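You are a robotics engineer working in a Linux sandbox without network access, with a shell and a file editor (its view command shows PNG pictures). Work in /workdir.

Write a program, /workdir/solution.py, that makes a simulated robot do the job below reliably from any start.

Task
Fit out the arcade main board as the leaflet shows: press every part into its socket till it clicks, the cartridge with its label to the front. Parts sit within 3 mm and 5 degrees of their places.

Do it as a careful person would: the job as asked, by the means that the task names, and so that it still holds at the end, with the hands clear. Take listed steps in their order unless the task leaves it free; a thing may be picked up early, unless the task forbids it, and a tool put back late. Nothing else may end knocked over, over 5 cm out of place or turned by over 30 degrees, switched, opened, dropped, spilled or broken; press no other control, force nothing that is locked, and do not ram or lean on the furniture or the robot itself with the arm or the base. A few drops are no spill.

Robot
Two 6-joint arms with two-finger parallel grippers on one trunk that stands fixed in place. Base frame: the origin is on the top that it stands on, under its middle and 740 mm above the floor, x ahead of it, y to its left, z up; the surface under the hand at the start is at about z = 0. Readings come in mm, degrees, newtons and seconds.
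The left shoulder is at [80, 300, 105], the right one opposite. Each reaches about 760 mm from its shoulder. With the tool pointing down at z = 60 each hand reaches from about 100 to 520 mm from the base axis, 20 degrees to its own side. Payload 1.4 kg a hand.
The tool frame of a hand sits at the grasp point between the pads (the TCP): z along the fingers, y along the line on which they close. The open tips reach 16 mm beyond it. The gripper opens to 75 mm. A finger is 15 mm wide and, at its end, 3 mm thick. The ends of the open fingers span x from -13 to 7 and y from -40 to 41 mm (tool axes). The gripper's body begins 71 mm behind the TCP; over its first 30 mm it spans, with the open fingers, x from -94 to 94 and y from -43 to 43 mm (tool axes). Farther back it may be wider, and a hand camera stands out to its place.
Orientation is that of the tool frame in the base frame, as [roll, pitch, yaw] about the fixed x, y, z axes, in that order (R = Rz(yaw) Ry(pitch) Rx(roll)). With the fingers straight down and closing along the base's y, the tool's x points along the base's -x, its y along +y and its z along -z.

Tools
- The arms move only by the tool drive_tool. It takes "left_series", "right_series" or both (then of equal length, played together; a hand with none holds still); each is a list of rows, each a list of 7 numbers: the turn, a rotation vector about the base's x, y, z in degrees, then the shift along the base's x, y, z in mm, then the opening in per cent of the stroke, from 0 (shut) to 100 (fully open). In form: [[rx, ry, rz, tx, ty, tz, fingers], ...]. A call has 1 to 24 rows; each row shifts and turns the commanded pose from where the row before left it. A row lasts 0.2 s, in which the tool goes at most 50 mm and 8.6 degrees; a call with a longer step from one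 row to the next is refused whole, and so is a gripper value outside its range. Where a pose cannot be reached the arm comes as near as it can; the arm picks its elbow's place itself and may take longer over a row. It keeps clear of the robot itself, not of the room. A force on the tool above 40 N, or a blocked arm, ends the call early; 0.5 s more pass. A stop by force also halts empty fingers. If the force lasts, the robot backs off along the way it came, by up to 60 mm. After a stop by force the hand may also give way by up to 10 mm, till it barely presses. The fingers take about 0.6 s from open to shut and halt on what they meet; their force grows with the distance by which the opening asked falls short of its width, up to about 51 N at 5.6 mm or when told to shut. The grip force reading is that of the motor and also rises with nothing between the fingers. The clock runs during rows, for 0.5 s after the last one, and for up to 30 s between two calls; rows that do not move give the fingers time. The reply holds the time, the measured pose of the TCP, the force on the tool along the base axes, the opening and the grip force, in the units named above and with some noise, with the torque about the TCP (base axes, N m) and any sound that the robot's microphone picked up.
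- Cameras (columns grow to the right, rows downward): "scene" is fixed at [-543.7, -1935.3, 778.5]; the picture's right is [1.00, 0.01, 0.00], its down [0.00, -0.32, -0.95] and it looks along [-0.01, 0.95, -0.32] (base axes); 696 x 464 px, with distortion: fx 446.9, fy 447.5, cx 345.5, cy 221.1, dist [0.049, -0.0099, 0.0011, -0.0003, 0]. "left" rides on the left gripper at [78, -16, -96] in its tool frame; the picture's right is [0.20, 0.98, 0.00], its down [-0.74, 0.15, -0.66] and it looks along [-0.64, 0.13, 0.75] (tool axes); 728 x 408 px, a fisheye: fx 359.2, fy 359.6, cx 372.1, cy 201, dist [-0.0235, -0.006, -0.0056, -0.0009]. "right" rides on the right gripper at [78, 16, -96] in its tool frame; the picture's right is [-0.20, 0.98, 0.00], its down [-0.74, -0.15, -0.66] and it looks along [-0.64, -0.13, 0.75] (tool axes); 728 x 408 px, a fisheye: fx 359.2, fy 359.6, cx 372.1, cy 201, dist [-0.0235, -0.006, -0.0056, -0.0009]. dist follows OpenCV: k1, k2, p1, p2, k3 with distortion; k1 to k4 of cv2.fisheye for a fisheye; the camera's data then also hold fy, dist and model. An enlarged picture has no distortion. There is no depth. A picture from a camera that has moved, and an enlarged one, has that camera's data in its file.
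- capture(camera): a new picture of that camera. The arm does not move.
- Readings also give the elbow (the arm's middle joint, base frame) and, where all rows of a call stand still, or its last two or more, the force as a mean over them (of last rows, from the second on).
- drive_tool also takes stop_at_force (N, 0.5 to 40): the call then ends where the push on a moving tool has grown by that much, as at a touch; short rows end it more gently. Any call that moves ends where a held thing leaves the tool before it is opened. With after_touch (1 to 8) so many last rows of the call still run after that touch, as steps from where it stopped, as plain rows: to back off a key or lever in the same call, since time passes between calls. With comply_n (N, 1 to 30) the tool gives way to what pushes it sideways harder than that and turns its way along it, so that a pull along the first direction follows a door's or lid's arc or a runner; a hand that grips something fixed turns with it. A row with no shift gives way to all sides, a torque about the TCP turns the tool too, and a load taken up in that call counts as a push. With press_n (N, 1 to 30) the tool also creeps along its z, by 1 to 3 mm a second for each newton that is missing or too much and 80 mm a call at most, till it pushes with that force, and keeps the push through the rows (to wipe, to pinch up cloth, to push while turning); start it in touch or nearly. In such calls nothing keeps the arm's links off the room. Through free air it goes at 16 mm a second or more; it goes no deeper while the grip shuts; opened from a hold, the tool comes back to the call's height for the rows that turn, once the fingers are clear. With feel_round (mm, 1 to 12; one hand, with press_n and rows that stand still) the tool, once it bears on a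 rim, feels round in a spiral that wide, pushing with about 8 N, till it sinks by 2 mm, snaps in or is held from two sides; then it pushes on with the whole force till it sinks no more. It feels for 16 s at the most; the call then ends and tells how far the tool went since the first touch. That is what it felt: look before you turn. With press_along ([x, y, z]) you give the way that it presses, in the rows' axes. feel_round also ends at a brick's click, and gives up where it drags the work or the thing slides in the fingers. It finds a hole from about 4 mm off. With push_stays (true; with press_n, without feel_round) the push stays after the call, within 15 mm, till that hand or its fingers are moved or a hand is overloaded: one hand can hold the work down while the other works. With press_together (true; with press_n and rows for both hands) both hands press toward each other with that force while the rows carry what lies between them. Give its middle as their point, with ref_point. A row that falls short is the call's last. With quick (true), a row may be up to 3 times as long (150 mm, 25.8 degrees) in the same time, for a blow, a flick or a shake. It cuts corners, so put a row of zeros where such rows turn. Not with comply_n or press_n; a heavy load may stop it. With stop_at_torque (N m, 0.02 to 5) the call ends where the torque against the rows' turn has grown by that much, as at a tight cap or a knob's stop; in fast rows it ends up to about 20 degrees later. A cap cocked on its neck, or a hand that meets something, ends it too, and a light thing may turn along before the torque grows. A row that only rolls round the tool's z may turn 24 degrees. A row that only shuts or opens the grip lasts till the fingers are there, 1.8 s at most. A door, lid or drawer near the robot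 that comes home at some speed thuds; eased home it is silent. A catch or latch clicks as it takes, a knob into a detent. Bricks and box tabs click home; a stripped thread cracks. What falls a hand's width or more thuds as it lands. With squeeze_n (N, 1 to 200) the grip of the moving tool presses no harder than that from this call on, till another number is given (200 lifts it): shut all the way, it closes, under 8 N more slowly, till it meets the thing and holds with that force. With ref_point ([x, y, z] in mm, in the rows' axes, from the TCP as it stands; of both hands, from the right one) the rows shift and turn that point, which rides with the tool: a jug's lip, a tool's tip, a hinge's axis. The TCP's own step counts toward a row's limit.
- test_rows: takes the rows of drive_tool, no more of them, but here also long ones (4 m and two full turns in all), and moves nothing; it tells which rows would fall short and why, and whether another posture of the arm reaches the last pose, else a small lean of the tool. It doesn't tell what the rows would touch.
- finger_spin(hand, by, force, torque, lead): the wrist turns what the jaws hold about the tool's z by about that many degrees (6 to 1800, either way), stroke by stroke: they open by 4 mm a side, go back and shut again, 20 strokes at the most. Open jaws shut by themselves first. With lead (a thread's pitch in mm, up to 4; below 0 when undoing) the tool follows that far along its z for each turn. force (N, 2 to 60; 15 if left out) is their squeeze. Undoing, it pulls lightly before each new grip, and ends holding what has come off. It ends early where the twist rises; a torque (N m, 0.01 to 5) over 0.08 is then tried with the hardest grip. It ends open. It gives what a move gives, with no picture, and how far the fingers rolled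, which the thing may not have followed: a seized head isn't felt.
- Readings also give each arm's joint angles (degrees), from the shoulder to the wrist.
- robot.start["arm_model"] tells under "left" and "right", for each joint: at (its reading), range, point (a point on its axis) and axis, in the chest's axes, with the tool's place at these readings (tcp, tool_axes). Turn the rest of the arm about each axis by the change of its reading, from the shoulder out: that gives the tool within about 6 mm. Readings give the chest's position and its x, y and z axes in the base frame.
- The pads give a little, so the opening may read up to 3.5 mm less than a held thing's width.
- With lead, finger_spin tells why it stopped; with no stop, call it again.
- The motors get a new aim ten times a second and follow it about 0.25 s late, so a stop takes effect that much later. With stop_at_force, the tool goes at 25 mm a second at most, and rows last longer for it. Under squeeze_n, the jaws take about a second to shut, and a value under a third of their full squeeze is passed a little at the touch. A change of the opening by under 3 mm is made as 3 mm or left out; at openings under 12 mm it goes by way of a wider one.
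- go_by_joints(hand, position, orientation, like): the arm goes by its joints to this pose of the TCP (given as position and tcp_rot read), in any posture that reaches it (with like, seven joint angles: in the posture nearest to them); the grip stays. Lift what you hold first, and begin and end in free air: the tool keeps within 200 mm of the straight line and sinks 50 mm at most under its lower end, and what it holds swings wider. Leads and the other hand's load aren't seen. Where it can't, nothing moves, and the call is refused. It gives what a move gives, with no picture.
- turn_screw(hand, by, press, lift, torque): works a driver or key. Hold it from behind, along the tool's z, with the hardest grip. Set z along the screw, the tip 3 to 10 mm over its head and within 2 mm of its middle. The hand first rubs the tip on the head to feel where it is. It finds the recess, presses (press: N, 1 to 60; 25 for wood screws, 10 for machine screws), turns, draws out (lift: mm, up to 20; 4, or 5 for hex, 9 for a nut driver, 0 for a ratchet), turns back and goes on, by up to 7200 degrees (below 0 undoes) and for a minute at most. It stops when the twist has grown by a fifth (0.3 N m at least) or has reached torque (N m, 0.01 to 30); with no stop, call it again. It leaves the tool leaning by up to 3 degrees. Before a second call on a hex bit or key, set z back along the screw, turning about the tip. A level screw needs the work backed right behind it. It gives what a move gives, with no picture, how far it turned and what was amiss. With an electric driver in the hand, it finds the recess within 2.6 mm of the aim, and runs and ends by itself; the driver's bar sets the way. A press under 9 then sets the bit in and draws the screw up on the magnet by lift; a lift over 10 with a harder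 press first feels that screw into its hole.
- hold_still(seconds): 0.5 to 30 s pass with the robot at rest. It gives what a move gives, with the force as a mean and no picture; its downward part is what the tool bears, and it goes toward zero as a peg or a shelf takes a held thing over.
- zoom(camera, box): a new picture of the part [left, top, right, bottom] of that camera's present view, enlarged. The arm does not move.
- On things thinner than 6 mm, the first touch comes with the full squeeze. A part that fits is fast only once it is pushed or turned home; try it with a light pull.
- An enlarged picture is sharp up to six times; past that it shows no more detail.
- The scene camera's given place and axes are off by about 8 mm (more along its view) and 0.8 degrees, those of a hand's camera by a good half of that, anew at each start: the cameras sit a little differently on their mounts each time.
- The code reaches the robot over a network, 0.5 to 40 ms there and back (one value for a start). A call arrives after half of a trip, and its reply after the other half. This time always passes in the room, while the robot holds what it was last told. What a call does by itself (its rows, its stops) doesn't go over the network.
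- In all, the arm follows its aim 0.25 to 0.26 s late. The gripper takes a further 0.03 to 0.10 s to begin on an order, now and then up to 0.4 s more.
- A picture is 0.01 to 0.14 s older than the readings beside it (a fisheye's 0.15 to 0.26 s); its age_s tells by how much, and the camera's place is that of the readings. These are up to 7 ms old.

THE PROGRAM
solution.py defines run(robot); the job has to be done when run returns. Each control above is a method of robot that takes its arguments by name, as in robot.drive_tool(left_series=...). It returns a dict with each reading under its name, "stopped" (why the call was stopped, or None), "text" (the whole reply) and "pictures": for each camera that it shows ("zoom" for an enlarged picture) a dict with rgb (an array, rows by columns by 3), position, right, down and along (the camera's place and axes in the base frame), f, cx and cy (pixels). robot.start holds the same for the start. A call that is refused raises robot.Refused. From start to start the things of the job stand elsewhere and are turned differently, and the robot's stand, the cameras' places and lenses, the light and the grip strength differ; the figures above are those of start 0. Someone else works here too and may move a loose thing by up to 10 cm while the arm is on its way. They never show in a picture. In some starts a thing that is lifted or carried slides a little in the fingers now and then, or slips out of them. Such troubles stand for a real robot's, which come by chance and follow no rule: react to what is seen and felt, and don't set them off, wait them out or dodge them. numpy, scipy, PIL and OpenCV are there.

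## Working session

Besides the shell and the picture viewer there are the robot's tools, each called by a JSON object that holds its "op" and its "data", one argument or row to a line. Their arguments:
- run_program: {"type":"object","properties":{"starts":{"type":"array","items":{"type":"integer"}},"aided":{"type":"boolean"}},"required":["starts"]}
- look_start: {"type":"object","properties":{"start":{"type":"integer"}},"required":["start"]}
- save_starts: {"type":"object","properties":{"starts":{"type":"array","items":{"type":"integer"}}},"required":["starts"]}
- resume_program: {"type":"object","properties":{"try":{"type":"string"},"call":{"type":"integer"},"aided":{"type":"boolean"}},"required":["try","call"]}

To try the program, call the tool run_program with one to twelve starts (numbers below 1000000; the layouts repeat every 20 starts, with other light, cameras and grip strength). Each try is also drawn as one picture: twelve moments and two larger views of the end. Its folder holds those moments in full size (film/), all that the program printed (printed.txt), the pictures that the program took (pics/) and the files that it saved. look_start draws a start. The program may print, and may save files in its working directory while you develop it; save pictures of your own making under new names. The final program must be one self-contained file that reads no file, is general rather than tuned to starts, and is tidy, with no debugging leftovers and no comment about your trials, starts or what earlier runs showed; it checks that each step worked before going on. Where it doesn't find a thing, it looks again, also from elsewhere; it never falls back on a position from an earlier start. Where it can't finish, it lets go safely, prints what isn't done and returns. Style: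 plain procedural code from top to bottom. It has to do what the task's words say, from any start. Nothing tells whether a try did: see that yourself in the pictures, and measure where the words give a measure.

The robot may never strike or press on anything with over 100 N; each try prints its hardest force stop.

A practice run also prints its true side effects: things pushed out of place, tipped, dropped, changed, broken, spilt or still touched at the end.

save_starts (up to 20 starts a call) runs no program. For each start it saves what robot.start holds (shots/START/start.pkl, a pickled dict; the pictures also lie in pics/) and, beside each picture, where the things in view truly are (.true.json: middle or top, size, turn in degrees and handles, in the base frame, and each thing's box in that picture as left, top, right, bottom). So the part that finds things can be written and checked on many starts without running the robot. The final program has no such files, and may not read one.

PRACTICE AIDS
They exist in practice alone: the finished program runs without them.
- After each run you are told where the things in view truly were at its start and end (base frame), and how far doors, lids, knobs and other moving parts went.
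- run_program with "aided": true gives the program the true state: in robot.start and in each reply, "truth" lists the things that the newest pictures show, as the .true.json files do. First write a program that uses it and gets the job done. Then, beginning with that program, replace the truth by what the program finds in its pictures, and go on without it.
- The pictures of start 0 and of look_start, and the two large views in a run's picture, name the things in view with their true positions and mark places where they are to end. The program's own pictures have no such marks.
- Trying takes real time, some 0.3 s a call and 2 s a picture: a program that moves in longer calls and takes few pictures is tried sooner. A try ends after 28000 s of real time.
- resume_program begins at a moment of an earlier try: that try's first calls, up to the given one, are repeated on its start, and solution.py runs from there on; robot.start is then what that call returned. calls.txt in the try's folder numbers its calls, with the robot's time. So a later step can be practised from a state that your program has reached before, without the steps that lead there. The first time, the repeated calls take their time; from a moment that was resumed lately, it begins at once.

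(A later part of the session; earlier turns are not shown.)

```bash
cd /workdir/src; cat p4_parts.py
```

```text
# ---------------------------------------------------------------------------------------------
# Convex solids, each a list of planes (outward normal and offset)

def box(pose, half, low, top):
    normals = np.vstack([pose[:3, :3].T, -pose[:3, :3].T])
    return np.c_[normals, -normals @ pose[:3, 3] - (half[0], half[1], top, half[0], half[1], -low)]


def part_solid(kind, pose):
    model = KINDS[kind]
    return box(pose, np.maximum(model["half"], 2), 0, model["top"])


def part_corners(kind):
    x, y = KINDS[kind]["half"]
    return np.array(list(itertools.product((-x, x), (-y, y), (0, KINDS[kind]["top"]))), float)


def seat(name):
    """The pose of the seated part in the board's frame."""
    return shift(*SOCKETS[name][1:4])


def board_solids(filled):
    """The board, its sockets and the parts in the filled ones, in the board's frame."""
    solids = [box(np.eye(4), BOARD_HALF, -PCB_TOP, 0)]
    for name, (kind, x, y, floor, mouth) in SOCKETS.items():
        outside = (7, 7) if kind == "knob" else np.add(KINDS[kind]["foot"], 2.9)
        solids.append(box(shift(x, y, 0), outside, 0, floor if kind == "knob" else mouth))
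        if name in filled:
            solids.append(part_solid(kind, seat(name)))
    return solids + [box(shift(x, y, 0), (4, 4), 0, 9) for x, y in ((-27, 38), (64, 30), (68, -35))]


def tray_solids(side):
    """The rim and the nests of a tray, in the base frame."""
    solids = []
    for sign in (1, -1):
        solids.append(box(shift(sign * (TRAY_HALF[0] - 1.5), 0, 0), (1.5, TRAY_HALF[1]), 0, 9))
        solids.append(box(shift(0, sign * (TRAY_HALF[1] - 1.5), 0), (TRAY_HALF[0], 1.5), 0, 9))
    for name, (x, y) in NESTS[side].items():
        kind, _, _, floor, mouth = SOCKETS[name]
        outside = (3, 3) if kind == "knob" else np.add(KINDS[kind]["foot"], 3.5)
        solids.append(box(shift(x, y, TRAY_FLOOR), outside, 0, min(mouth - floor, 9)))
    return carried(state["trays"][side], solids)


def obstacles(but=None):
    """All that stands on the bench, in the base frame, except one loose part and its nest."""
    solids = [solid for side in state["trays"] for solid in tray_solids(side)]
    solids += carried(state["board"], board_solids(state["filled"]))
    if but is not None and but["nested"]:
        solids = [solid for solid in solids if clearance(place(but["pose"], [(0, 0, 3)]), [solid]) > 0]
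    return solids + [part_solid(part["kind"], part["pose"]) for part in state["parts"] if part is not but]


def has_room(kind, pose, solids):
    """Tells whether a part could be at this pose without running deep into the solids."""
    model = KINDS[kind]
    x, y = np.maximum(np.subtract(model["half"], 4.5 if kind == "knob" else 2.5), 0)
    inside = itertools.product(np.linspace(-x, x, 7), (-y, 0, y), np.linspace(model["low"] + 2.5, model["top"] - 2.5, 6))
    return clearance(place(pose, list(inside)), solids) > -0.5


def floor_at(point):
    """The height of the tray, the board or the bench under a point."""
    floors = [(tray, TRAY_HALF, TRAY_FLOOR) for tray in state["trays"].values()]
    for pose, half, height in floors + [(state["board"], BOARD_HALF, PCB_TOP)]:
        if np.all(np.abs(place(inverse(pose), (*point[:2], 0))[:2]) < half):
            return height
    return 0.0


def carried(pose, solids):
    return [planes @ inverse(pose) for planes in solids]


def hand_points(width):
    """Points all over the fingers and under the gripper's body, in the tool's frame."""
    points = []
    for z in (16, 13, 10, 6, 2, -2, -7, -12, -18, -24, -31, -39, -47, -55):
        back, thick = (np.interp(-z, -FINGER[:, 0], FINGER[:, i]) for i in (1, 2))
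        ys = width / 2 + np.linspace(0, thick, int(thick / 4) + 2)
        points += [(x, side * y, z) for x in (back, 5.7) for y in ys for side in (1, -1)]
        points += [(x, side * y, z) for x in np.arange(back, 5.7, 3.0 if z > -10 else 6.0)
                   for y in ys[[0, -1]] for side in (1, -1)]
    points += [(x, y, -71) for x in np.linspace(-94, 94, 25) for y in np.linspace(-43, 43, 9)]
    return np.array(points + [(110, y, -96) for y in (-40, 0, 40)], float)


def clearance(points, solids):
    """About how far the nearest of the points is from the solids."""
    return min(((points @ planes[:, :3].T + planes[:, 3]).max(1).min() for planes in solids), default=99.0)


def finger_solids(pose, width):
    solids = []
    for side in (1, -1):
        for lower, upper in ((0, 3), (2, 5)):
            corners = [(x, side * (width / 2 + y), z) for z, back, thick in FINGER[lower:upper]
                       for x in (back, 5.7) for y in (0, thick)]
            solids.append(np.unique(ConvexHull(place(pose, corners)).equations.round(5), axis=0))
    return solids


def hand_solids(width):
    """Fingers, body and camera of a hand, in the tool's frame."""
    return finger_solids(np.eye(4), width) + [box(shift(8, 0, 0), (102, 43), -130, -71)]


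def hidden(eye, points, solids, margin):
    """Tells for each point whether one of the solids stands between it and the eye."""
    behind = np.zeros(len(points), bool)
    for planes in solids:
        rate = (points - eye) @ planes[:, :3].T
        meets = -(planes[:, :3] @ eye + planes[:, 3] - margin) / np.where(rate == 0, 1e-9, rate)
        enters, leaves = np.where(rate < 0, meets, 0).max(1), np.where(rate < 0, 1, meets).min(1)
        behind |= enters < np.minimum(leaves, 1)
    return behind


# ---------------------------------------------------------------------------------------------
# Matching the outline of a part to pictures

def colour_mask(picture, hue):
    """How much each pixel, from 0 to 1, looks like a part of this hue."""
    maps = picture.setdefault("maps", {})
    if hue in maps:
        return maps[hue]
    if "hsv" not in maps:
        rgb = cv2.GaussianBlur(picture["rgb"].astype(np.float32), (0, 0), 0.9)
        few = rgb[::7, ::7].reshape(-1, 3) + 1
        grey = few[(few.max(1) < 1.45 * few.min(1)) & (few.min(1) > 45)]
        cast = np.median(grey / grey.mean(1, keepdims=True), 0) if len(grey) > 300 else 1
        maps["hsv"] = cv2.cvtColor((rgb / cast).astype(np.float32), cv2.COLOR_RGB2HSV)
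    tone, saturation, value = np.moveaxis(maps["hsv"], 2, 0)
    plain = np.clip((0.33 - saturation) / 0.1, 0, 1)
    scale = picture["f"] / np.clip(picture["camera"][2, 3] - 15, 110, 260)
    if hue == "striped":
        disc = cv2.getStructuringElement(cv2.MORPH_ELLIPSE, (int(3.5 * scale) | 1,) * 2)
        lines = cv2.morphologyEx(np.log(value + 15), cv2.MORPH_TOPHAT, disc) * plain
        disc = cv2.getStructuringElement(cv2.MORPH_ELLIPSE, (int(7.5 * scale) | 1,) * 2)
        mask = np.clip((cv2.morphologyEx(lines, cv2.MORPH_CLOSE, disc) - 0.1) / 0.15, 0, 1)
    elif hue in ("white", "dark"):
        small = cv2.resize(np.clip(value, 0, 255).astype(np.uint8), None, fx=0.125, fy=0.125)
        ground = cv2.resize(cv2.medianBlur(small, int(7 * scale) | 1), value.shape[::-1])
        ratio = (value + 5) / (ground + 5.0)
        mask = plain * np.clip((ratio - 1.08) / 0.2 if hue == "white" else (0.97 - ratio) / 0.15, 0, 1)
    else:
        inside = (hue[1] - hue[0]) / 2 - np.abs(wrap(tone - np.mean(hue)))
        mask = (np.clip(inside / 4 + 0.5, 0, 1) * np.clip((saturation - 0.24) / 0.14, 0, 1)
                * np.clip((value * saturation - 8) / 10, 0, 1))
    maps[hue] = mask.astype(np.float32)
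    return maps[hue]


def edge_maps(picture, hue, blur):
    """At a blur in pixels: the edges by direction, and the colour mask with its slopes."""
    maps = picture.setdefault("maps", {})
    blur = 1.4 ** max(round(np.log(blur) / np.log(1.4)), 0)
    gain = 2.5 * blur / 8
    if blur not in maps:
        light = cv2.GaussianBlur(np.sqrt(picture["rgb"].astype(np.float32) + 10), (0, 0), blur)
        du, dv = cv2.Sobel(light, -1, 1, 0) * gain, cv2.Sobel(light, -1, 0, 1) * gain
        tensor = np.dstack([(du * du).sum(2), (du * dv).sum(2), (dv * dv).sum(2)])
        near = cv2.dilate(np.sqrt(tensor[..., 0] + tensor[..., 2]), np.ones((int(3 * blur) | 1,) * 2))
        maps[blur] = tensor / (cv2.GaussianBlur(near, (0, 0), blur)[..., None] + 0.7) ** 2
    if (hue, blur) not in maps:
        mask = cv2.GaussianBlur(colour_mask(picture, hue), (0, 0), blur)
        maps[hue, blur] = np.dstack([cv2.Sobel(mask, -1, 1, 0) * gain, cv2.Sobel(mask, -1, 0, 1) * gain, mask])
    return maps[blur], maps[hue, blur]


def prism_lines(x, y, low, top, corners=4, taper=0.0):
    """The edges of a box, or with more corners of a round post: two ends and two faces' normals."""
    ring = np.array([(x, y, 0), (-x, y, 0), (-x, -y, 0), (x, -y, 0)], float)
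    if corners > 4:
        ring = np.array([turn(2, 360 * i / corners)[:3, 0] * x for i in range(corners)])
    sides = np.cross(np.roll(ring, -1, 0) - ring, UP)
    sides /= np.linalg.norm(sides, axis=1, keepdims=True)
    upper, lower = ring + top * UP, ring - taper * np.sign(ring) + low * UP
    lines = []
    for i, side in enumerate(sides):
        j = (i + 1) % corners
        lines += [(upper[i], upper[j], side, UP), (lower[i], lower[j], side, -UP),
                  (lower[i], upper[i], side, sides[i - 1])]
    return lines


def along_lines(lines, spacing):
    """Points along edges, the edges' directions and the normals of their two faces."""
    rows = []
    for a, b, first, second in np.array(lines, float):
        length = np.linalg.norm(b - a)
        count = round(length / spacing / (4 if first @ second == 1 else 1) + 0.35)
        rows += [(a + (b - a) * (i + 0.5) / count, (b - a) / length, first, second) for i in range(count)]
    return np.moveaxis(np.array(rows), 1, 0)


def body_edges(kind, spacing):
    model = KINDS[kind]
    x, y = np.array(model["half"]) - model["edge"]
    low, top = model["low"] + model["edge"], model["top"] - model["edge"]
    if kind == "heat sink":
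        fins = [((at, -y, top), (at, y, top), UP, UP)
                for fin in np.linspace(-19.4, 19.4, 9) for at in (fin - 0.6, fin + 0.6)]
        return along_lines(prism_lines(x, y, top - 0.3, top) + fins, spacing)
    return along_lines(prism_lines(x, y, low, top, 24 if kind == "knob" else 4, model.get("taper", 0)), spacing)


def foot_edges(kind):
    """The edges that tell a part's foot from its top: a card's contacts, the knob's hole, a stub."""
    (x, y), low = KINDS[kind]["foot"], KINDS[kind]["low"]
    if "card" in kind:
        lines = [((at, side * y, 1), (at, side * y, 4), (0, side, 0), (0, side, 0))
                 for at in np.arange(3 - x, x - 3, 0.7) for side in (1, -1)]
    elif kind == "knob":
        lines = [(a, b, -UP, -UP) for a, b, _, face in prism_lines(3.2, 3.2, 0, 1, 16) if face[2] < 0]
    else:
        lines = [line for line in prism_lines(x, y, 0, low) if line[3][2] < 1]
    return along_lines(lines, 0.7)


def outline(picture, kind, pose, lowest=0.0, solids=(), spacing=2.0):
    """The edge points of a part that a picture shows, with their outward normals in the picture.

    rim marks those where the part's colour ends; share tells how much of all is in sight.
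    """
    edges, maps = state.setdefault("edges", {}), picture.setdefault("maps", {})
    if (kind, spacing) not in edges:
        edges[kind, spacing] = body_edges(kind, spacing)
    if "fingers" not in maps:
        maps["fingers"] = finger_solids(picture["tool"], picture["width"])
    points, along, first, second = edges[kind, spacing]
    view, eye = inverse(picture["camera"]) @ pose, picture["camera"][:3, 3]
    rays = inverse(view)[:3, 3] - points
    faces = np.array([(rays * first).sum(1) > 0, (rays * second).sum(1) > 0])
    rim, bend = faces.sum(0) == 1, (first * second).sum(1)
    out = np.cross(along, rays)
    out *= (np.where((out * (first + second)).sum(1) > 0, 1, -1) / np.linalg.norm(out, axis=1))[:, None]
    points = points + KINDS[kind]["edge"] * np.where(rim[:, None], out, (first + second) / 2 ** 0.5)
    facing = (rim | faces.all(0) & ((bend < 0.5) | (bend == 1))) & (points[:, 2] >= lowest - 0.01)
    if kind == "knob":
        brow = faces.all(0) & (second[:, 2] > 0)
        out[brow] *= np.sign(out[brow, 2:])
        rim = brow | rim & (faces[0] | (second[:, 2] == 0))
    if "card" in kind:
        rim &= points[:, 2] > 5
    points, along, out, rim = points[facing], along[facing], out[facing], rim[facing]
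    spots = pixels(picture, place(view, points))
    run = pixels(picture, place(view, points + 0.1 * along)) - spots
    lengths = np.linalg.norm(run, axis=1) + 1e-9
    normals = run[:, ::-1] * (1, -1) / lengths[:, None]
    normals *= np.sign(((pixels(picture, place(view, points + 0.1 * out)) - spots) * normals).sum(1))[:, None]
    shown = (spots > 4).all(1) & (spots < np.array(picture["rgb"].shape[1::-1]) - 5).all(1)
    shown &= ~hidden(eye, place(pose, points), [*maps["fingers"], *solids], 0.7)
    return dict(points=points[shown], normals=normals[shown], rim=rim[shown],
                lengths=lengths[shown], share=lengths[shown].sum() / lengths.sum())


def likeness(picture, kind, drawn, poses, blur):
    """How well, up to 1, an outline matches the picture at each of these poses; blur is in mm."""
    points, normals, rim, lengths = (drawn[key] for key in ("points", "normals", "rim", "lengths"))
    if rim.sum() < 3:
        return np.zeros(len(poses))
    views = inverse(picture["camera"]) @ poses
    seen = points @ views[:, :3, :3].transpose(0, 2, 1) + views[:, None, :3, 3]
    hue = KINDS[kind]["hue"]
    edges, colour = edge_maps(picture, hue, blur * picture["f"] / max(seen[..., 2].mean(), 50))
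    spots = pixels(picture, seen)
    u, v = normals.T
    sharp = np.sqrt((sample(edges, spots) * np.c_[u * u, 2 * u * v, v * v]).sum(2).clip(0))
    colour = sample(colour, spots)
    step = -(colour[:, rim, :2] * normals[rim]).sum(2) @ lengths[rim] / lengths[rim].sum()
    share = 0.5 if blur > 0.4 else 0.3
    if hue in ("white", "dark") and np.linalg.norm((picture["tool"] - poses[0])[:3, 3]) < SHADOW:
        share = 0
    weights = np.where(rim, 1.0, 0.6) * lengths
    return (1 - share) * sharp @ weights / weights.sum() + share * step


def motions(steps):
    """Many small poses at once, as nudge() gives one."""
    poses = np.tile(np.eye(4), (len(steps), 1, 1))
    poses[:, :3, :3] = Rotation.from_rotvec(steps[:, :3], degrees=True).as_matrix()
    poses[:, :3, 3] = steps[:, 3:]
    return poses


def fit_part(pictures, kind, pose, frame, spread, blurs, stiff=0.004, lowest=0.0, solids=()):
    """Improves a part's pose; gives it with its likeness.

    The pose may turn and shift along the axes of the frame by about the six spreads.
    """
    random, spread = np.random.default_rng(0), np.asarray(spread, float)
    mean, scatter, inner = np.zeros(6), np.eye(6), inverse(frame) @ pose
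    for blur in blurs:
        best = frame @ nudge(mean * spread) @ inner
        drawn = [outline(picture, kind, best, lowest, solids, 1.0 if blur < 0.5 else 2.0) for picture in pictures]
        shares = np.array([each["share"] for each in drawn]) + 1e-6
        for _ in range(4):
            tries = np.vstack([mean, mean + random.standard_normal((250, 6)) @ np.linalg.cholesky(scatter).T])
            poses = frame @ motions(tries * spread) @ inner
            match = shares @ [likeness(picture, kind, each, poses, blur)
                              for picture, each in zip(pictures, drawn)] / shares.sum()
            elite = tries[np.argsort(stiff * (tries ** 2).sum(1) - match)[:20]]
            mean = elite.mean(0)
            scatter = 0.2 * scatter + 1.1 * np.cov(elite.T) + 1e-6 * np.eye(6)
        scatter = 1.5 * scatter + np.diag(np.minimum(0.3 * blur / (spread + 1e-9), 0.3) ** 2)
    return frame @ nudge(mean * spread) @ inner, match.max()


def middle_of(kind):
    return np.array([0, 0, (KINDS[kind]["low"] + KINDS[kind]["top"]) / 2])


def about_middle(kind, pose):
    """The level frame at the middle of a part's body."""
    return level(*place(pose, middle_of(kind)), heading(pose))


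def underside(kind, pose):
    """The height of a part's lowest point."""
    model = KINDS[kind]
    if kind == "knob":
        return place(pose, [(0, 0, 0), (0, 0, model["top"])])[:, 2].min() - 10 * np.hypot(*pose[2, :2])
    corners = [(x * half[0], y * half[1], z) for x in (1, -1) for y in (1, -1) for half, z in
               ((model["foot"], 0), (model["half"], model["low"]), (model["half"], model["top"]))]
    return place(pose, corners)[:, 2].min()


def upright(pose):
    return pose[2, 2] > 0.94


def rests(kind):
    """The ways a part can rest on a floor, its middle over the origin; the upright one first."""
    ways = [np.eye(4), turn(0, 90), turn(0, 180), turn(1, 90)]
    ways = ways[:1 if kind == "heat sink" else 2 if "card" in kind or kind == "knob" else 4]
    return [shift(*-place(way, middle_of(kind))[:2], -underside(kind, way)) @ way for way in ways]


def search_parts(pictures, kind, tiles, ways, solids=()):
    """Poses at which a part of this kind may rest on these tiles, with their likeness, the best first."""
    model, found = KINDS[kind], []
    offsets = np.array(list(itertools.product(np.arange(-7, 8, 2.0), repeat=2)))
    slides = motions(np.c_[np.zeros((len(offsets), 3)), offsets, np.zeros(len(offsets))])
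    masks = [cv2.dilate(edge_maps(picture, model["hue"], 4)[1][..., 2], np.ones((45, 45))) for picture in pictures]
    for rest in ways:
        tops = np.array(tiles) + (0, 0, place(rest, part_corners(kind))[:, 2].max() - 4)
        shade = [sample(mask, pixels(picture, place(inverse(picture["camera"]), tops))[None])[0]
                 for picture, mask in zip(pictures, masks)]
        yaws = [0] if kind == "knob" and upright(rest) else range(0, 180, 6 if model["half"][0] > 15 else 12)
        for tile in np.nonzero(np.sort(shade, 0)[-2:].mean(0) > (0.3 if kind != "knob" else 0.1))[0]:
            best = 0, None
            for yaw in yaws:
                pose = level(*tiles[tile], yaw) @ rest
                drawn = [outline(picture, kind, pose, sunk_in(kind, pose), spacing=4.0) for picture in pictures]
                shares = np.array([each["share"] for each in drawn])
                match = shares @ [likeness(picture, kind, each, slides @ pose, 1.3)
                                  for picture, each in zip(pictures, drawn)] / (0.3 + shares.sum())
                if match.max() > best[0]:
                    best = match.max(), slides[match.argmax()] @ pose
            if best[0] > 0.15 and has_room(kind, shift(0, 0, 3) @ best[1], solids):
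                found.append(best)
    fits, starts = [], []
    spread, blurs = ((1, 1, 4, 1, 1, 1), (1.0, 0.6)) if len(ways) == 1 else ((9, 9, 6, 2, 2, 2), (1.6, 1.0, 1.0, 0.6))
    for _, pose in sorted(found, key=lambda each: -each[0]):
        if len(fits) < 5 * len(ways) and all(
                apart(kind, pose, other) > 9 or np.abs(pose - other)[2, :3].max() > 0.5 for other in starts):
            starts.append(pose)
            fits.append(fit_part(pictures, kind, pose, about_middle(kind, pose), spread, blurs,
                                 lowest=sunk_in(kind, pose)))
    fits.sort(key=lambda each: -each[1])
    return fits


def apart(kind, pose, other):
    return np.linalg.norm(place(pose - other, middle_of(kind)))


def sunk_in(kind, pose):
    """How much of a part's outline a nest may hide from below."""
    return 6.0 if "card" in kind and upright(pose) else 0.0


def foot_signs(picture, kind, pose):
    """Above zero if the picture shows the part's foot where this pose has it, below if it doesn't."""
    model, view = KINDS[kind], inverse(picture["camera"]) @ pose
    points, along, first, second = foot_edges(kind)
    eye = inverse(view)[:3, 3]
    spots = pixels(picture, place(view, points))
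    shown = np.maximum(((eye - points) * first).sum(1), ((eye - points) * second).sum(1)) > 20
    shown &= (spots > 4).all(1) & (spots < len(picture["rgb"]) - 5).all(1)
    shown &= ~hidden(picture["camera"][:3, 3], place(pose, points), finger_solids(picture["tool"], picture["width"]), 1)
    if model["low"]:
        shown &= ~hidden(eye, points, [box(np.eye(4), model["half"], model["low"], model["top"])], 0.5)
    u, v = (pixels(picture, place(view, points + 0.1 * along)) - spots).T
    edges = sample(edge_maps(picture, model["hue"], 0.4 * picture["f"] / view[2, 3])[0], spots[None])[0]
    sharp = np.sqrt((edges * np.c_[v * v, -2 * u * v, u * u]).sum(1).clip(0) / (u * u + v * v + 1e-12))
    return (shown * (sharp - 0.3)).mean()


def foot_first(pictures, kind, pose):
    """Of the ways in which a part's body fills the same place, the one that its foot bears out."""
    model, middle, best = KINDS[kind], shift(*middle_of(kind)), (-9.0, pose)
    size = np.array([*model["half"], (model["top"] - model["low"]) / 2])
    for (axis, angle), spin in itertools.product(((0, 0), (0, 90), (0, 180), (0, 270), (1, 90), (1, 270)),
                                                 (0,) if kind == "knob" else (0, 90)):
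        way = turn(axis, angle) @ turn(2, spin)
        if np.abs(np.abs(way[:3, :3] @ size) - size).max() > 3.1:
            continue
        trial = pose @ middle @ way @ inverse(middle)
        trial, match = fit_part(pictures, kind, trial, about_middle(kind, trial), (3, 3, 3, 1, 1, 1), (1.0, 0.6, 0.4),
                                lowest=sunk_in(kind, trial))
        gap = underside(kind, trial) - floor_at(place(trial, middle_of(kind)))
        signs = np.mean([foot_signs(picture, kind, trial) for picture in pictures])
        score = match + signs + 0.06 * upright(trial) - 0.03 * max(-gap - 2, 0) - 0.006 * max(gap - 2, 0)
        say("      way", axis, angle, spin, "match %.2f signs %.2f gap %.1f score %.2f" % (match, signs, gap, score), "tilt %.0f" % np.degrees(np.arccos(trial[2, 2])))  #D
        if score > best[0]:
            best = score, trial
    return best[1]


def tiles_round(middle, half):
    """Points on the floor, 15 mm apart, over a rectangle about a level pose."""
    points = [place(middle, (x, y, 0)) for x in np.arange(-half[0], half[0] + 1, 15)
              for y in np.arange(-half[1], half[1] + 1, 15)]
    return [(x, y, floor_at((x, y))) for x, y, _ in points]
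```

```bash
cd /workdir/src; cat p5_look.py
```

```text
# ---------------------------------------------------------------------------------------------
# Looking round

def view_pose(hand, target, height, roll=0.0, side=0.0, ahead=-0.3):
    """A reachable pose from which the camera looks at a point from a tool height, or None."""
    for lean in range(0, 41, 5):
        pose = facing(hand, *target[:2], height, roll, lean, side)
        for _ in range(3):
            camera = pose @ lens_mount(hand)
            ray = camera[:3, :3] @ (0, ahead, 1)
            hit = camera[:3, 3] + ray * (target[2] - camera[2, 3]) / ray[2]
            pose = facing(hand, *(pose[:2, 3] + target[:2] - hit[:2]), height, roll, lean, side)
        if reach(hand, pose) > 4 and clearance(place(pose, hand_points(STROKE)), [TRUNK]) > 15:
            return pose
    return None


def use(hand):
    """Gets the other hand out of the way."""
    if state["busy"] not in (None, hand):
        park(state["busy"])
    state["busy"] = hand


def find_board(hand):
    """Looks for the board from afar, then for its vias; tells whether it was found."""
    use(hand)
    for x, y, z in ((250, 220, 155), (300, 110, 140), (330, 300, 140), (220, 40, 130)):
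        fly(hand, eased(hand, facing(hand, x, y * SIDE[hand], z, 0, 3)), None if state["held"][hand] else STROKE)
        middle = blue_patch(wide_picture(hand))
        pose = None if middle is None else view_pose(hand, middle, 130)
        if pose is not None:
            fly(hand, pose)
            picture = zoom(hand, 0, -0.25, 0.55)
            board = see_board(picture)
            if board is not None:
                note_view(picture, board)
                if not state["calibrated"][hand]:
                    fit_arms()
                return True
    return False


def calibrate(hand):
    """Looks at the board from several sides and learns the arm's errors from it."""
    use(hand)
    pictures = []
    for height, roll, side, dx, dy in VIEWS:
        aim = state["board"][:3, 3] + (dx, dy * SIDE[hand], 0)
        pose = view_pose(hand, aim, height, roll * SIDE[hand], side)
        if pose is not None and fly(hand, pose, STROKE):
            pictures.append(zoom(hand, 0, -0.25, 0.55))
            board = see_board(pictures[-1])
            if board is not None:
                note_view(pictures[-1], board)
            elif not find_board(hand):
                return
    fit_arms()
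    if hand not in state["tips"] and len(pictures) > 2:
        tips = find_fingertips(hand, pictures)
        if tips is not None:
            state["tips"][hand] = tips
            fit_arms()
    state["calibrated"][hand] = True
    say(hand, "vias", [p["vias"] for p in pictures], "tips", hand in state["tips"], "rms", fit_arms()[42:].std().round(2))  #D


def find_tray(hand):
    use(hand)
    pictures = []
    for x, y in ((250, 290), (330, 220), (300, 380), (240, 160), (210, 400), (380, 300)):
        fly(hand, eased(hand, facing(hand, x, y * SIDE[hand], 160)), STROKE)
        pictures.append(zoom(hand, 0, -0.4, 0.8))
        tray = see_tray(hand, pictures) if len(pictures) > 1 else None
        if tray is not None:
            state["trays"][hand] = tray
            return True
    return False


def front_first(pictures, kind, pose):
    """The pose, turned half round if the part's front mark is on its other side."""
    model, darkness, weights = KINDS[kind], np.zeros(2), np.zeros(2)
    ways = [pose, pose @ turn(2, 180)]
    for picture, way in itertools.product(pictures, (0, 1)):
        eye = picture["camera"][:3, 3]
        points = place(ways[way], [(x, -model["half"][1], z) for x, z in model["mark"]])
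        slant = (points.mean(0) - eye) @ ways[way][:3, 1] / np.linalg.norm(points.mean(0) - eye)
        spots = pixels(picture, place(inverse(picture["camera"]), points))
        shown = ~hidden(eye, points, finger_solids(picture["tool"], picture["width"]), 1.0)
        shown &= (spots > 0).all(1) & (spots < len(picture["rgb"])).all(1)
        if slant > 0.1 and shown.any():
            dark = 1 - sample(colour_mask(picture, model["hue"]), spots[None, shown]).mean()
            darkness[way] += slant * shown.mean() * (dark - 0.3)
            weights[way] += slant * shown.mean()
    say("   front", kind, (darkness / (weights + 1e-9)).round(2), weights.round(2))  #D
    return ways[int(darkness[1] > darkness[0])]


def views_of(point, half):
    """Pictures of a place from three sides; half is the tangent of half their field."""
    for hand in sorted(SIDE, key=lambda hand: -SIDE[hand] * point[1]):
        target = np.array([*point[:2], floor_at(point) + 10])
        poses = [view_pose(hand, target, 130, roll, 0, -0.45) for roll in (0, 75, -75)]
        poses = [pose for pose in poses if pose is not None]
        if len(poses) > 1:
            use(hand)
            return [zoom(hand, 0, -0.4, half) for pose in poses if fly(hand, pose, STROKE)]
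    return []


def side_of(kind):
    return "left" if kind in TRAY_KINDS["left"] else "right"


def lacking(kind):
    """How many parts of a kind are neither seated nor found."""
    needed = sum(socket[0] == kind and name not in state["filled"] for name, socket in SOCKETS.items())
    return needed - len(known(kind))


def nest_of(kind, pose, within):
    """The nest or empty socket in which a part at this pose stands, as the pose of its foot; or None."""
    places = [(name, state["trays"][side] @ shift(x, y, TRAY_FLOOR))
              for side in state["trays"] for name, (x, y) in NESTS[side].items()]
    places += [(name, state["board"] @ seat(name)) for name in SOCKETS if name not in state["filled"]]
    for name, nest in places:
        skew = wrap(2 * (heading(pose) - heading(nest))) / 2
        if (KINDS[SOCKETS[name][0]]["foot"] == KINDS[kind]["foot"] and pose[2, 2] > 0.996
                and np.linalg.norm((pose - nest)[:2, 3]) < within and (abs(skew) < 4.5 or kind == "knob")):
            return nest
    return None


def note_part(pictures, kind, pose, nest):
    """Lists a part, set down on what it rests on."""
    if "mark" in KINDS[kind]:
        pose = front_first(pictures, kind, pose)
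    elif upright(pose) and pose[:3, 0] @ state["board"][:3, 0] < 0:
        pose = pose @ turn(2, 180)
    floor = floor_at(place(pose, middle_of(kind)))
    if nest is not None:
        skew = wrap(2 * (heading(pose) - heading(nest))) / 2
        pose = levelled(pose, floor if floor == TRAY_FLOOR else pose[2, 3]) @ turn(2, -skew)
    elif pose[2, 2] > 0.996 and abs(pose[2, 3] - floor) < 3:
        pose = levelled(pose, floor)
    elif not upright(pose) and underside(kind, pose) < floor + 2:
        pose = shift(0, 0, floor - underside(kind, pose)) @ pose
    state["parts"].append(dict(kind=kind, pose=pose, nested=nest is not None))
    say("  found", kind, pose[:3, 3].round(1), "heading %.0f tilt %.0f" % (heading(pose), np.degrees(np.arccos(min(pose[2, 2], 1)))), "nested" * (nest is not None))  #D


def note_parts(pictures, kind, tiles, standing):
    """Lists the lacking parts of a kind: those of the standing fits that hold good, then fallen ones."""
    enough = min(KINDS[kind]["sure"], 0.48)
    for fits in (standing, None):
        if fits is None and lacking(kind) > 0:
            fits = search_parts(pictures, kind, tiles, rests(kind), obstacles())
        say("  fits", kind, [round(float(match), 2) for _, match in fits or ()][:6])  #D
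        for pose, match in fits or ():
            nest = nest_of(kind, pose, 2.5)
            solids = obstacles(dict(pose=pose, nested=nest is not None)) + state["phantoms"]
            if (match > enough and lacking(kind) > 0 and has_room(kind, pose, solids)
                    and underside(kind, pose) < floor_at(pose[:2, 3]) + 14):
                turned = pose if nest is not None else foot_first(pictures, kind, pose)
                note_part(pictures, kind, pose if upright(pose) and upright(turned) else turned, nest)


def survey(side):
    """Finds a tray and lists the parts in it anew; tells whether it found the tray."""
    if not find_tray(side):
        return False
    tray = state["trays"][side]
    state["parts"] = [part for part in state["parts"] if part["kind"] not in TRAY_KINDS[side]]
    pictures, tiles = views_of(tray[:3, 3], 0.62), tiles_round(tray, (75, 90))
    for i, picture in enumerate(pictures): keep(picture, "tray", n=COUNT[0] - len(pictures) + 1 + i)  #D
    standing = {kind: search_parts(pictures, kind, tiles, rests(kind)[:1])
                for kind in TRAY_KINDS[side] if lacking(kind) > 0 and pictures}
    # The parts that stand in their nests tell the tray's pose better than its rim does.
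    pairs = [(pose, nest_of(kind, pose, 8)) for kind, fits in standing.items() for pose, match in fits[:lacking(kind)]
             if kind != "knob" and match > KINDS[kind]["sure"] - 0.1]
    pairs = [(pose, nest) for pose, nest in pairs if nest is not None]
    if pairs:
        skew = np.median([wrap(2 * (heading(pose) - heading(nest))) / 2 for pose, nest in pairs])
        turned = tray @ turn(2, skew)
        offset = np.median([(pose - turned @ inverse(tray) @ nest)[:2, 3] for pose, nest in pairs], 0)
        state["trays"][side] = shift(*offset, 0) @ turned
        say("  tray by", len(pairs), offset.round(1), round(skew, 1))  #D
    for kind, fits in standing.items():
        note_parts(pictures, kind, tiles, fits)
    return True


def look_for(kind, point, radius):
    """Looks for a lacking part round a point; tells whether it found one."""
    before, pictures = lacking(kind), views_of(point, 0.62 if radius > 50 else 0.28)
    for i, picture in enumerate(pictures): keep(picture, "look", middle=point, n=COUNT[0] - len(pictures) + 1 + i)  #D
    if pictures:
        tiles = [tile for tile in tiles_round(shift(*point[:2], 0), (radius, radius))
                 if np.linalg.norm(np.subtract(tile, point)[:2]) < radius + 8]
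        note_parts(pictures, kind, tiles, search_parts(pictures, kind, tiles, rests(kind)[:1]))
    return lacking(kind) < before


def forget(part):
    state["parts"] = [other for other in state["parts"] if other is not part]


def known(kind):
    return [part for part in state["parts"] if part["kind"] == kind]


def hunt(kind):
    """Looks for a lacking part in its tray, then ever farther from there and from where it was lost."""
    side = side_of(kind)
    find_board(side)
    if survey(side) and known(kind):
        return True
    tray = state["trays"][side][:3, 3]
    lost = state["lost"].get(kind, tray)
    spots = [tray + (x, y, 0) for x in (-125, -20, 85) for y in range(-480, 481, 120) if (x, y) != (-20, 0)]
    spots.sort(key=lambda spot: np.linalg.norm((spot - tray)[:2]) + 2 * np.linalg.norm((spot - lost)[:2]))
    return any(look_for(kind, spot, 90) for spot in spots[:14])


def inspect(part):
    """Takes a closer look at how a fallen part lies; tells whether it is truly there."""
    forget(part)
    if look_for(part["kind"], place(part["pose"], middle_of(part["kind"])), 15):
        state["parts"][-1]["inspected"] = True
        return True
    state["phantoms"].append(part_solid(part["kind"], part["pose"]))
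    return False


TRUNK = box(np.eye(4), (50, 50), 0, 600)
ROBOT = [TRUNK] + [box(shift(60, 300 * side, 0), (40, 102), 0, 20) for side in SIDE.values()]
VIEWS = ((125, 70, 8, -30, 30), (95, 30, -10, 40, 40), (95, -30, 0, -50, 0),
         (120, -80, 8, 0, -30), (95, -60, -8, 20, 40), (100, 0, 8, -20, -40))
```

```bash
cd /workdir/src; cat p6_plan.py
```

```text
# ---------------------------------------------------------------------------------------------
# Choosing grasps

def thickness(kind, quarter):
    return max(2 * KINDS[kind]["half"][1 - quarter % 2], 4)


def grasp(kind, quarter, lean):
    """The tool's pose in the part's frame: turned by quarters, leaned about the pads."""
    pads = shift(0, 0, KINDS[kind]["tips"] + 6) @ turn(2, 90 * quarter) @ turn(1, lean)
    return pads @ shift(0, 0, TIP - 6) @ DOWN


def reach_cost(hand, pose):
    """What speaks against working at this pose: ends of the joints, the trunk near by."""
    spare = min(reach(hand, pose), reach(hand, shift(0, 0, 22) @ pose) + 1)
    near = min(np.hypot(*place(pose, point)[:2]) for point in ((-94, 0, -71), (0, 0, 0), (110, 0, -96)))
    return 1000.0 if spare < 3 or near < 75 else 0.3 * max(14 - spare, 0) ** 2 + 0.5 * max(105 - near, 0)


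def room_cost(gap):
    return 1000.0 if gap < 0.7 else 3 * max(4 - gap, 0) ** 2


def best_sight(hand, pose, width, solids):
    """With the tool at a pose over the board: which way to look for vias, and how many show there."""
    camera, vias = pose @ lens_mount(hand), np.c_[VIAS, np.zeros(len(VIAS))]
    seen = place(inverse(camera), vias)
    free = ~hidden(camera[:3, 3], vias, finger_solids(pose, width) + solids, -0.1)
    worth = free * np.clip((230 - seen[:, 2]) / 80, 0, 1) * (seen[:, 2] > 30)
    count, right = max((worth @ (np.abs(seen[:, :2] / seen[:, 2:] - (right, -0.1)) < 0.68).all(1) - abs(right), right)
                       for right in (0, -0.2, 0.2, -0.4, 0.4))
    return right, count


def socket_grasps(name, hand, filled):
    """The grasps that leave room at a socket, as (cost, quarter, lean)."""
    kind, solids, options = SOCKETS[name][0], board_solids(filled), []
    for quarter, lean in itertools.product((0, 2) if "card" in kind else range(4), LEANS):
        pose, width = seat(name) @ grasp(kind, quarter, lean), thickness(kind, quarter)
        cost = room_cost(clearance(place(pose, hand_points(max(width + 7, 13))), solids))
        if cost < 1000:
            vias = best_sight(hand, shift(0, 0, SOCKETS[name][4]) @ pose, width, solids[1:])[1]
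            cost += 0.8 * abs(lean) + 0.6 * max(10 - vias, 0) ** 2
            cost += 0 if quarter % 2 == 0 or kind in ("knob", "heat sink") else 10 if width < 30 else 30
            options.append((cost, quarter, lean))
    return options


def turns_of(kind, step=30):
    """The turns about its upright axis that leave a part the same."""
    return range(0, 360, step) if kind == "knob" else (0,) if "mark" in KINDS[kind] else (0, 180)


def roomiest(at, width, solids, rooms):
    """The cost and the opening at which the hand best fits round a part of this width."""
    openings = [min(max(width + room, 13), STROKE) for room in rooms]
    return min((rooms[0] - room + room_cost(clearance(place(at, hand_points(opening)), solids)), opening)
               for room, opening in zip(rooms, openings))


def near_solids(part):
    middle = place(part["pose"], [middle_of(part["kind"])])
    return [solid for solid in obstacles(part) if clearance(middle, [solid]) < 130]


def standing_options(part, hand):
    """The ways in which a hand can take a standing part, by (hand, quarter, lean).

    The pose in each is the part's, turned about where it looks the same all round.
    """
    kind, options = part["kind"], {}
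    solids = near_solids(part) + [box(levelled(part["pose"], 0), (99, 99), -9, part["pose"][2, 3] + 1)]
    for quarter, lean, angle in itertools.product(range(4), LEANS, turns_of(kind)):
        pose, grip, width = part["pose"] @ turn(2, angle), grasp(kind, quarter, lean), thickness(kind, quarter)
        cost = reach_cost(hand, pose @ grip) + (0 if angle == 0 or kind == "knob" else 25)
        best = options.get((hand, quarter, lean), dict(cost=1000))["cost"]
        if cost < best:
            more, opening = roomiest(pose @ grip, width, solids, (11, 7))
            if cost + more < best:
                options[hand, quarter, lean] = dict(cost=cost + more, pose=pose, first=None,
                                                    take=dict(hand=hand, grip=grip, width=width, opening=opening))
    return options


def low_grasps(part, pose, spots):
    """The ways to take a fallen part from above, as (cost, take), the cheapest first.

    Each spot names the part's axis along which the fingers close and the point between the pads.
    """
    kind, solids, takes = part["kind"], near_solids(part), []
    for (axis, point), sign, lean in itertools.product(spots, (1, -1), (0, -18, 18)):
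        across, width = sign * pose[:3, axis], (thickness(kind, 1), thickness(kind, 0), KINDS[kind]["top"])[axis]
        if abs(across[2]) > 0.45:
            continue
        down = (across * across[2] - UP) / np.hypot(*across[:2])
        at = shift(*place(pose, point))
        at[:3, :3] = np.c_[np.cross(across, down), across, down]
        at = at @ turn(1, lean) @ shift(0, 0, 6 - TIP)
        floor = max(underside(kind, pose), floor_at(at[:2, 3]))
        at = shift(0, 0, max(floor - 0.3 - place(at, hand_points(width + 7))[:, 2].min(), 0)) @ at
        room, opening = roomiest(at, width, solids, (11, 7, 5))
        takes += [(room + 0.8 * abs(lean) + reach_cost(hand, at),
                   dict(hand=hand, grip=inverse(pose) @ at, width=width, opening=opening)) for hand in SIDE]
    return sorted((each for each in takes if each[0] < 1000), key=lambda each: each[0])


def beside(grip, opening, first):
    """The cost of taking a part that the other hand holds, and the grip, raised as far as is best."""
    points, solids = hand_points(opening), carried(first["grip"], hand_solids(first["width"]))
    costs = [4 * rise + room_cost(clearance(place(shift(0, 0, rise) @ grip, points), solids) - 0.5) for rise in (0, 2, 4)]
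    return min(costs), shift(0, 0, 2 * np.argmin(costs)) @ grip


def fallen_options(part):
    """The ways in which one hand takes a fallen part near its foot and the other takes it over."""
    kind, options = part["kind"], {}
    for angle in turns_of(kind, 90):
        pose = part["pose"] @ turn(2, angle)
        for cost, first in low_grasps(part, pose, [(axis, (0, 0, KINDS[kind]["waist"])) for axis in (0, 1)])[:6]:
            hand = OTHER[first["hand"]]
            for quarter, lean in itertools.product(range(4), LEANS):
                width = thickness(kind, quarter)
                opening = min(max(width + 11, 13), STROKE)
                more, grip = beside(grasp(kind, quarter, lean), opening, first)
                if 100 + cost + more < options.get((hand, quarter, lean), dict(cost=1000))["cost"]:
                    options[hand, quarter, lean] = dict(cost=100 + cost + more, pose=pose, first=first,
                                                        take=dict(hand=hand, grip=grip, width=width, opening=opening))
    return options


def pick_options(part):
    hand = side_of(part["kind"])
    if not upright(part["pose"]):
        return fallen_options(part)
    return standing_options(part, hand) or standing_options(part, OTHER[hand])


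def best_plan(name, board, filled):
    """The cheapest way to bring a fitting part to a socket with the board at this pose."""
    best = dict(cost=1000.0)
    for part, hand in itertools.product(known(SOCKETS[name][0]), SIDE):
        if "options" not in part:
            part["options"] = pick_options(part)
        if not any(way[0] == hand for way in part["options"]):
            continue
        key = name, hand, tuple(filled)
        if key not in state["grasps"]:
            state["grasps"][key] = sorted(socket_grasps(name, hand, filled))
        for cost, *way in state["grasps"][key]:
            option = part["options"].get((hand, *way), dict(cost=1000))
            cost += option["cost"] + 30 * state["failed"].count((name, hand, *way))
            if cost < best["cost"]:
                cost += reach_cost(hand, board @ seat(name) @ option["take"]["grip"])
                if cost < best["cost"]:
                    best = dict(option, cost=cost, part=part, way=(name, hand, *way))
    return best


def meeting_place(take, first):
    """A pose of a part in the air at which both hands reach it by their grips, or None."""
    points, best = hand_points(STROKE / 2)[-230::4], (1000.0, None)
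    for x, y, z, roll, lean, side in itertools.product((230, 290), (-70, 0, 70), (160, 210), range(-105, 106, 15),
                                                       range(0, 91, 15), range(-60, 61, 15)):
        pose = facing(take["hand"], x, y, z, roll, lean, side) @ inverse(take["grip"])
        cost = 0.2 * np.hypot(lean, side) + 0.05 * z
        for each, back in itertools.product((take, first), (0, STAND_OFF)):
            if cost < best[0]:
                q, spare = joints(each["hand"], pose @ each["grip"] @ shift(0, 0, -back))
                cost += 1000 if spare < 8 or q[2] < JOINT_LOW[2] + 32 else 0.1 * max(22 - spare, 0) ** 2
        if cost < best[0]:
            hands = np.vstack([place(pose @ each["grip"], points) for each in (take, first)])
            if hands[:, 2].min() > CLEAR_HEIGHT + 10 and 90 < hands[:, 0].min() and hands[:, 0].max() < 400:
                best = cost, pose
    say("   meeting", round(best[0]))  #D
    return best[1]


def free_place(hand, kind, pose, grips):
    """A pose on the bare bench, tilted as this one, at which a hand reaches a part by all these grips.

    An upright part is turned as nearly like the board as can be.
    """
    rest = shift(*-place(pose, middle_of(kind))[:2], -underside(kind, pose)) @ pose
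    solids = obstacles() + ROBOT + [box(tray, TRAY_HALF, 0, 9) for tray in state["trays"].values()]
    ends = [state["trays"][side][1, 3] for side in ("right", "left")]
    best = 1000.0, None
    for x, y in itertools.product(range(130, 381, 25), np.arange(*ends, 25)):
        cost = 4 * max(55 - clearance(np.array([(x, y, 4.0)]), solids), 0)
        for yaw in range(0, 360, 20) if cost < min(best[0], 130) else ():
            goal = level(x, y, 0, yaw) @ rest
            total = cost + sum(reach_cost(hand, goal @ grip) for grip in grips)
            total += 0.05 * np.linalg.norm((goal - pose)[:2, 3])
            total += 0.3 * abs(wrap(heading(goal) - heading(state["board"]))) * upright(pose)
            if total < best[0]:
                best = total, goal
    return best[1]


# ---------------------------------------------------------------------------------------------
# Sliding the board to where the arms reach its sockets

def board_room(board):
    """How far the board at this pose stays from the trays, the loose parts and the robot."""
    rim = [(x, y, -14) for x in np.linspace(-128, 128, 17) for y in np.linspace(-88, 88, 12)]
    solids = [box(tray, TRAY_HALF, 0, 20) for tray in state["trays"].values()]
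    solids += [part_solid(part["kind"], part["pose"]) for part in state["parts"]
               if floor_at(part["pose"][:2, 3]) == 0]
    return clearance(place(board, rim), solids + ROBOT)


def free_way(board, goal):
    """Tells whether the board can slide straight to a goal without coming nearer to things."""
    room = board_room(board)
    return all(board_room(moved(board, share * difference(goal, board))) > min(12, room - 1 + 6 * share)
               for share in (1.0, 0.75, 0.5, 0.25))


def better_place(names):
    """A pose of the board that suits these sockets, above all the first, better; or None."""
    board = state["board"]

    def cost(pose):
        plans = [best_plan(name, pose, state["filled"] + names[:i])["cost"] for i, name in enumerate(names)]
        same = [side_of(SOCKETS[name][0]) == side_of(SOCKETS[names[0]][0]) for name in names]
        return plans[0] + sum(min(each, 150 if near else 60) for each, near in zip(plans[1:], same[1:]))

    best = cost(board) - 40, None
    for x, y in itertools.product(range(210, 331, 20), range(-140, 141, 20)):
        goal = level(x, y, PCB_TOP, heading(board))
        if free_way(board, goal):
            total = cost(goal) + 0.05 * np.linalg.norm((goal - board)[:2, 3])
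            if total < best[0]:
                best = total, goal
    return best[1]


def board_grip(goal):
    """The hand and the pose, in the board's frame, to slide the board by the CPU's frame."""
    board, best = state["board"], (1000.0, None, None)
    way = (goal - board)[:3, 3] / np.linalg.norm((goal - board)[:3, 3])
    solids = board_solids(state["filled"])[2:]
    for hand, quarter, lean in itertools.product(SIDE, range(4), range(-30, 31, 10)):
        height = 0.6 + 5.6 * abs(np.sin(np.radians(lean)))
        grip = shift(*SOCKETS["CPU"][1:3], height) @ turn(2, 90 * quarter) @ turn(1, lean) @ shift(0, 0, TIP) @ DOWN
        poses = [board @ grip, moved(board, difference(goal, board) / 2) @ grip, goal @ grip]
        cost = abs(lean) + 15 * abs(way @ poses[0][:3, 1]) + max(reach_cost(hand, pose) for pose in poses)
        if cost < best[0]:
            spare = min(joints(hand, strained(hand, reading_for(hand, pose), pose[:3, 3], 13 * way))[1]
                        for pose in poses)
            cost += 0.5 * max(4 - spare, 0) ** 2 + room_cost(clearance(place(grip, hand_points(54)), solids))
            if cost < best[0]:
                best = cost, hand, grip
    say("   board grip", round(best[0]), best[1])  #D
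    return best[1:]


def look_at_board(hand):
    """Finds the board's pose anew from where the hand is; gives it as seen, or None."""
    solids = board_solids(state["filled"])[1:]
    right = best_sight(hand, inverse(state["board"]) @ tool(hand), grip_width(hand), solids)[0]
    picture = zoom(hand, right, -0.15, 0.7)
    board = see_board(picture)
    keep(picture, "board", board=board)  #D
    if board is not None:
        state["board"] = levelled(board, PCB_TOP)
    return board


def slide_board(goal):
    """Takes the board by the CPU's frame and slides it; tells whether it got there."""
    hand, grip = board_grip(goal)
    if hand is None:
        return False
    use(hand)
    start = state["board"]
    fly(hand, eased(hand, shift(0, 0, 32) @ start @ grip), 54)
    for height in (8, 8, 0):
        board = look_at_board(hand)
        if board is None or np.linalg.norm((board - start)[:2, 3]) > 15:
            return False
        (settle if height else glide)(hand, shift(0, 0, height) @ board @ grip)
    down, held = np.array([0, 0, -2.0]), command_for(hand, board @ grip)
    drive(hand, [strained(hand, held, held[:3, 3], down)], 5)
    set_opening(hand, 0)
    start, pull, twist, share = tool(hand), np.zeros(3), 0.0, 0.0
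    way = np.r_[(goal @ grip - start)[:2, 3], 0]
    length = np.linalg.norm(way)
    for _ in range(int(length / 12) + 9):
        lag = np.r_[(start - tool(hand))[:2, 3], 0] + share * way
        if abs(grip_width(hand) - 45) > 4 or share == 1 and lag @ way < 4 * length:
            break
        pull = pull + 0.15 * lag if share else 6 * way / length
        pull *= min(1, 20 / np.linalg.norm(pull))
        twist = float(np.clip(twist + 0.03 * difference(start, tool(hand))[2], -0.3, 0.3))
        share = min(share + (14 if np.linalg.norm(lag) < 12 else 4) / length, 1)
        command = command_for(hand, shift(*share * way) @ start)
        if not drive(hand, [strained(hand, command, place(command, (0, 0, TIP)), pull + down, twist)], 7):
            break
    say("    slide %.2f" % share, lag.round(1), pull.round(1), round(twist, 2), difference(start, tool(hand)).round(1), grip_width(hand))  #D
    glide(hand, moved(tool(hand), np.r_[difference(start, tool(hand))[:2], 0, 0, 0, 0]), 10)
    set_opening(hand, 54)
    state["board"] = shift(*(tool(hand) - start)[:2, 3], 0) @ state["board"]
    state["slid"] = state["slid"] + (tool(hand) - start)[:2, 3]
    state["spell"] += 1
    glide(hand, eased(hand, shift(0, 0, 45) @ tool(hand)))
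    return look_at_board(hand) is not None and np.linalg.norm((state["board"] - goal)[:2, 3]) < 15
```

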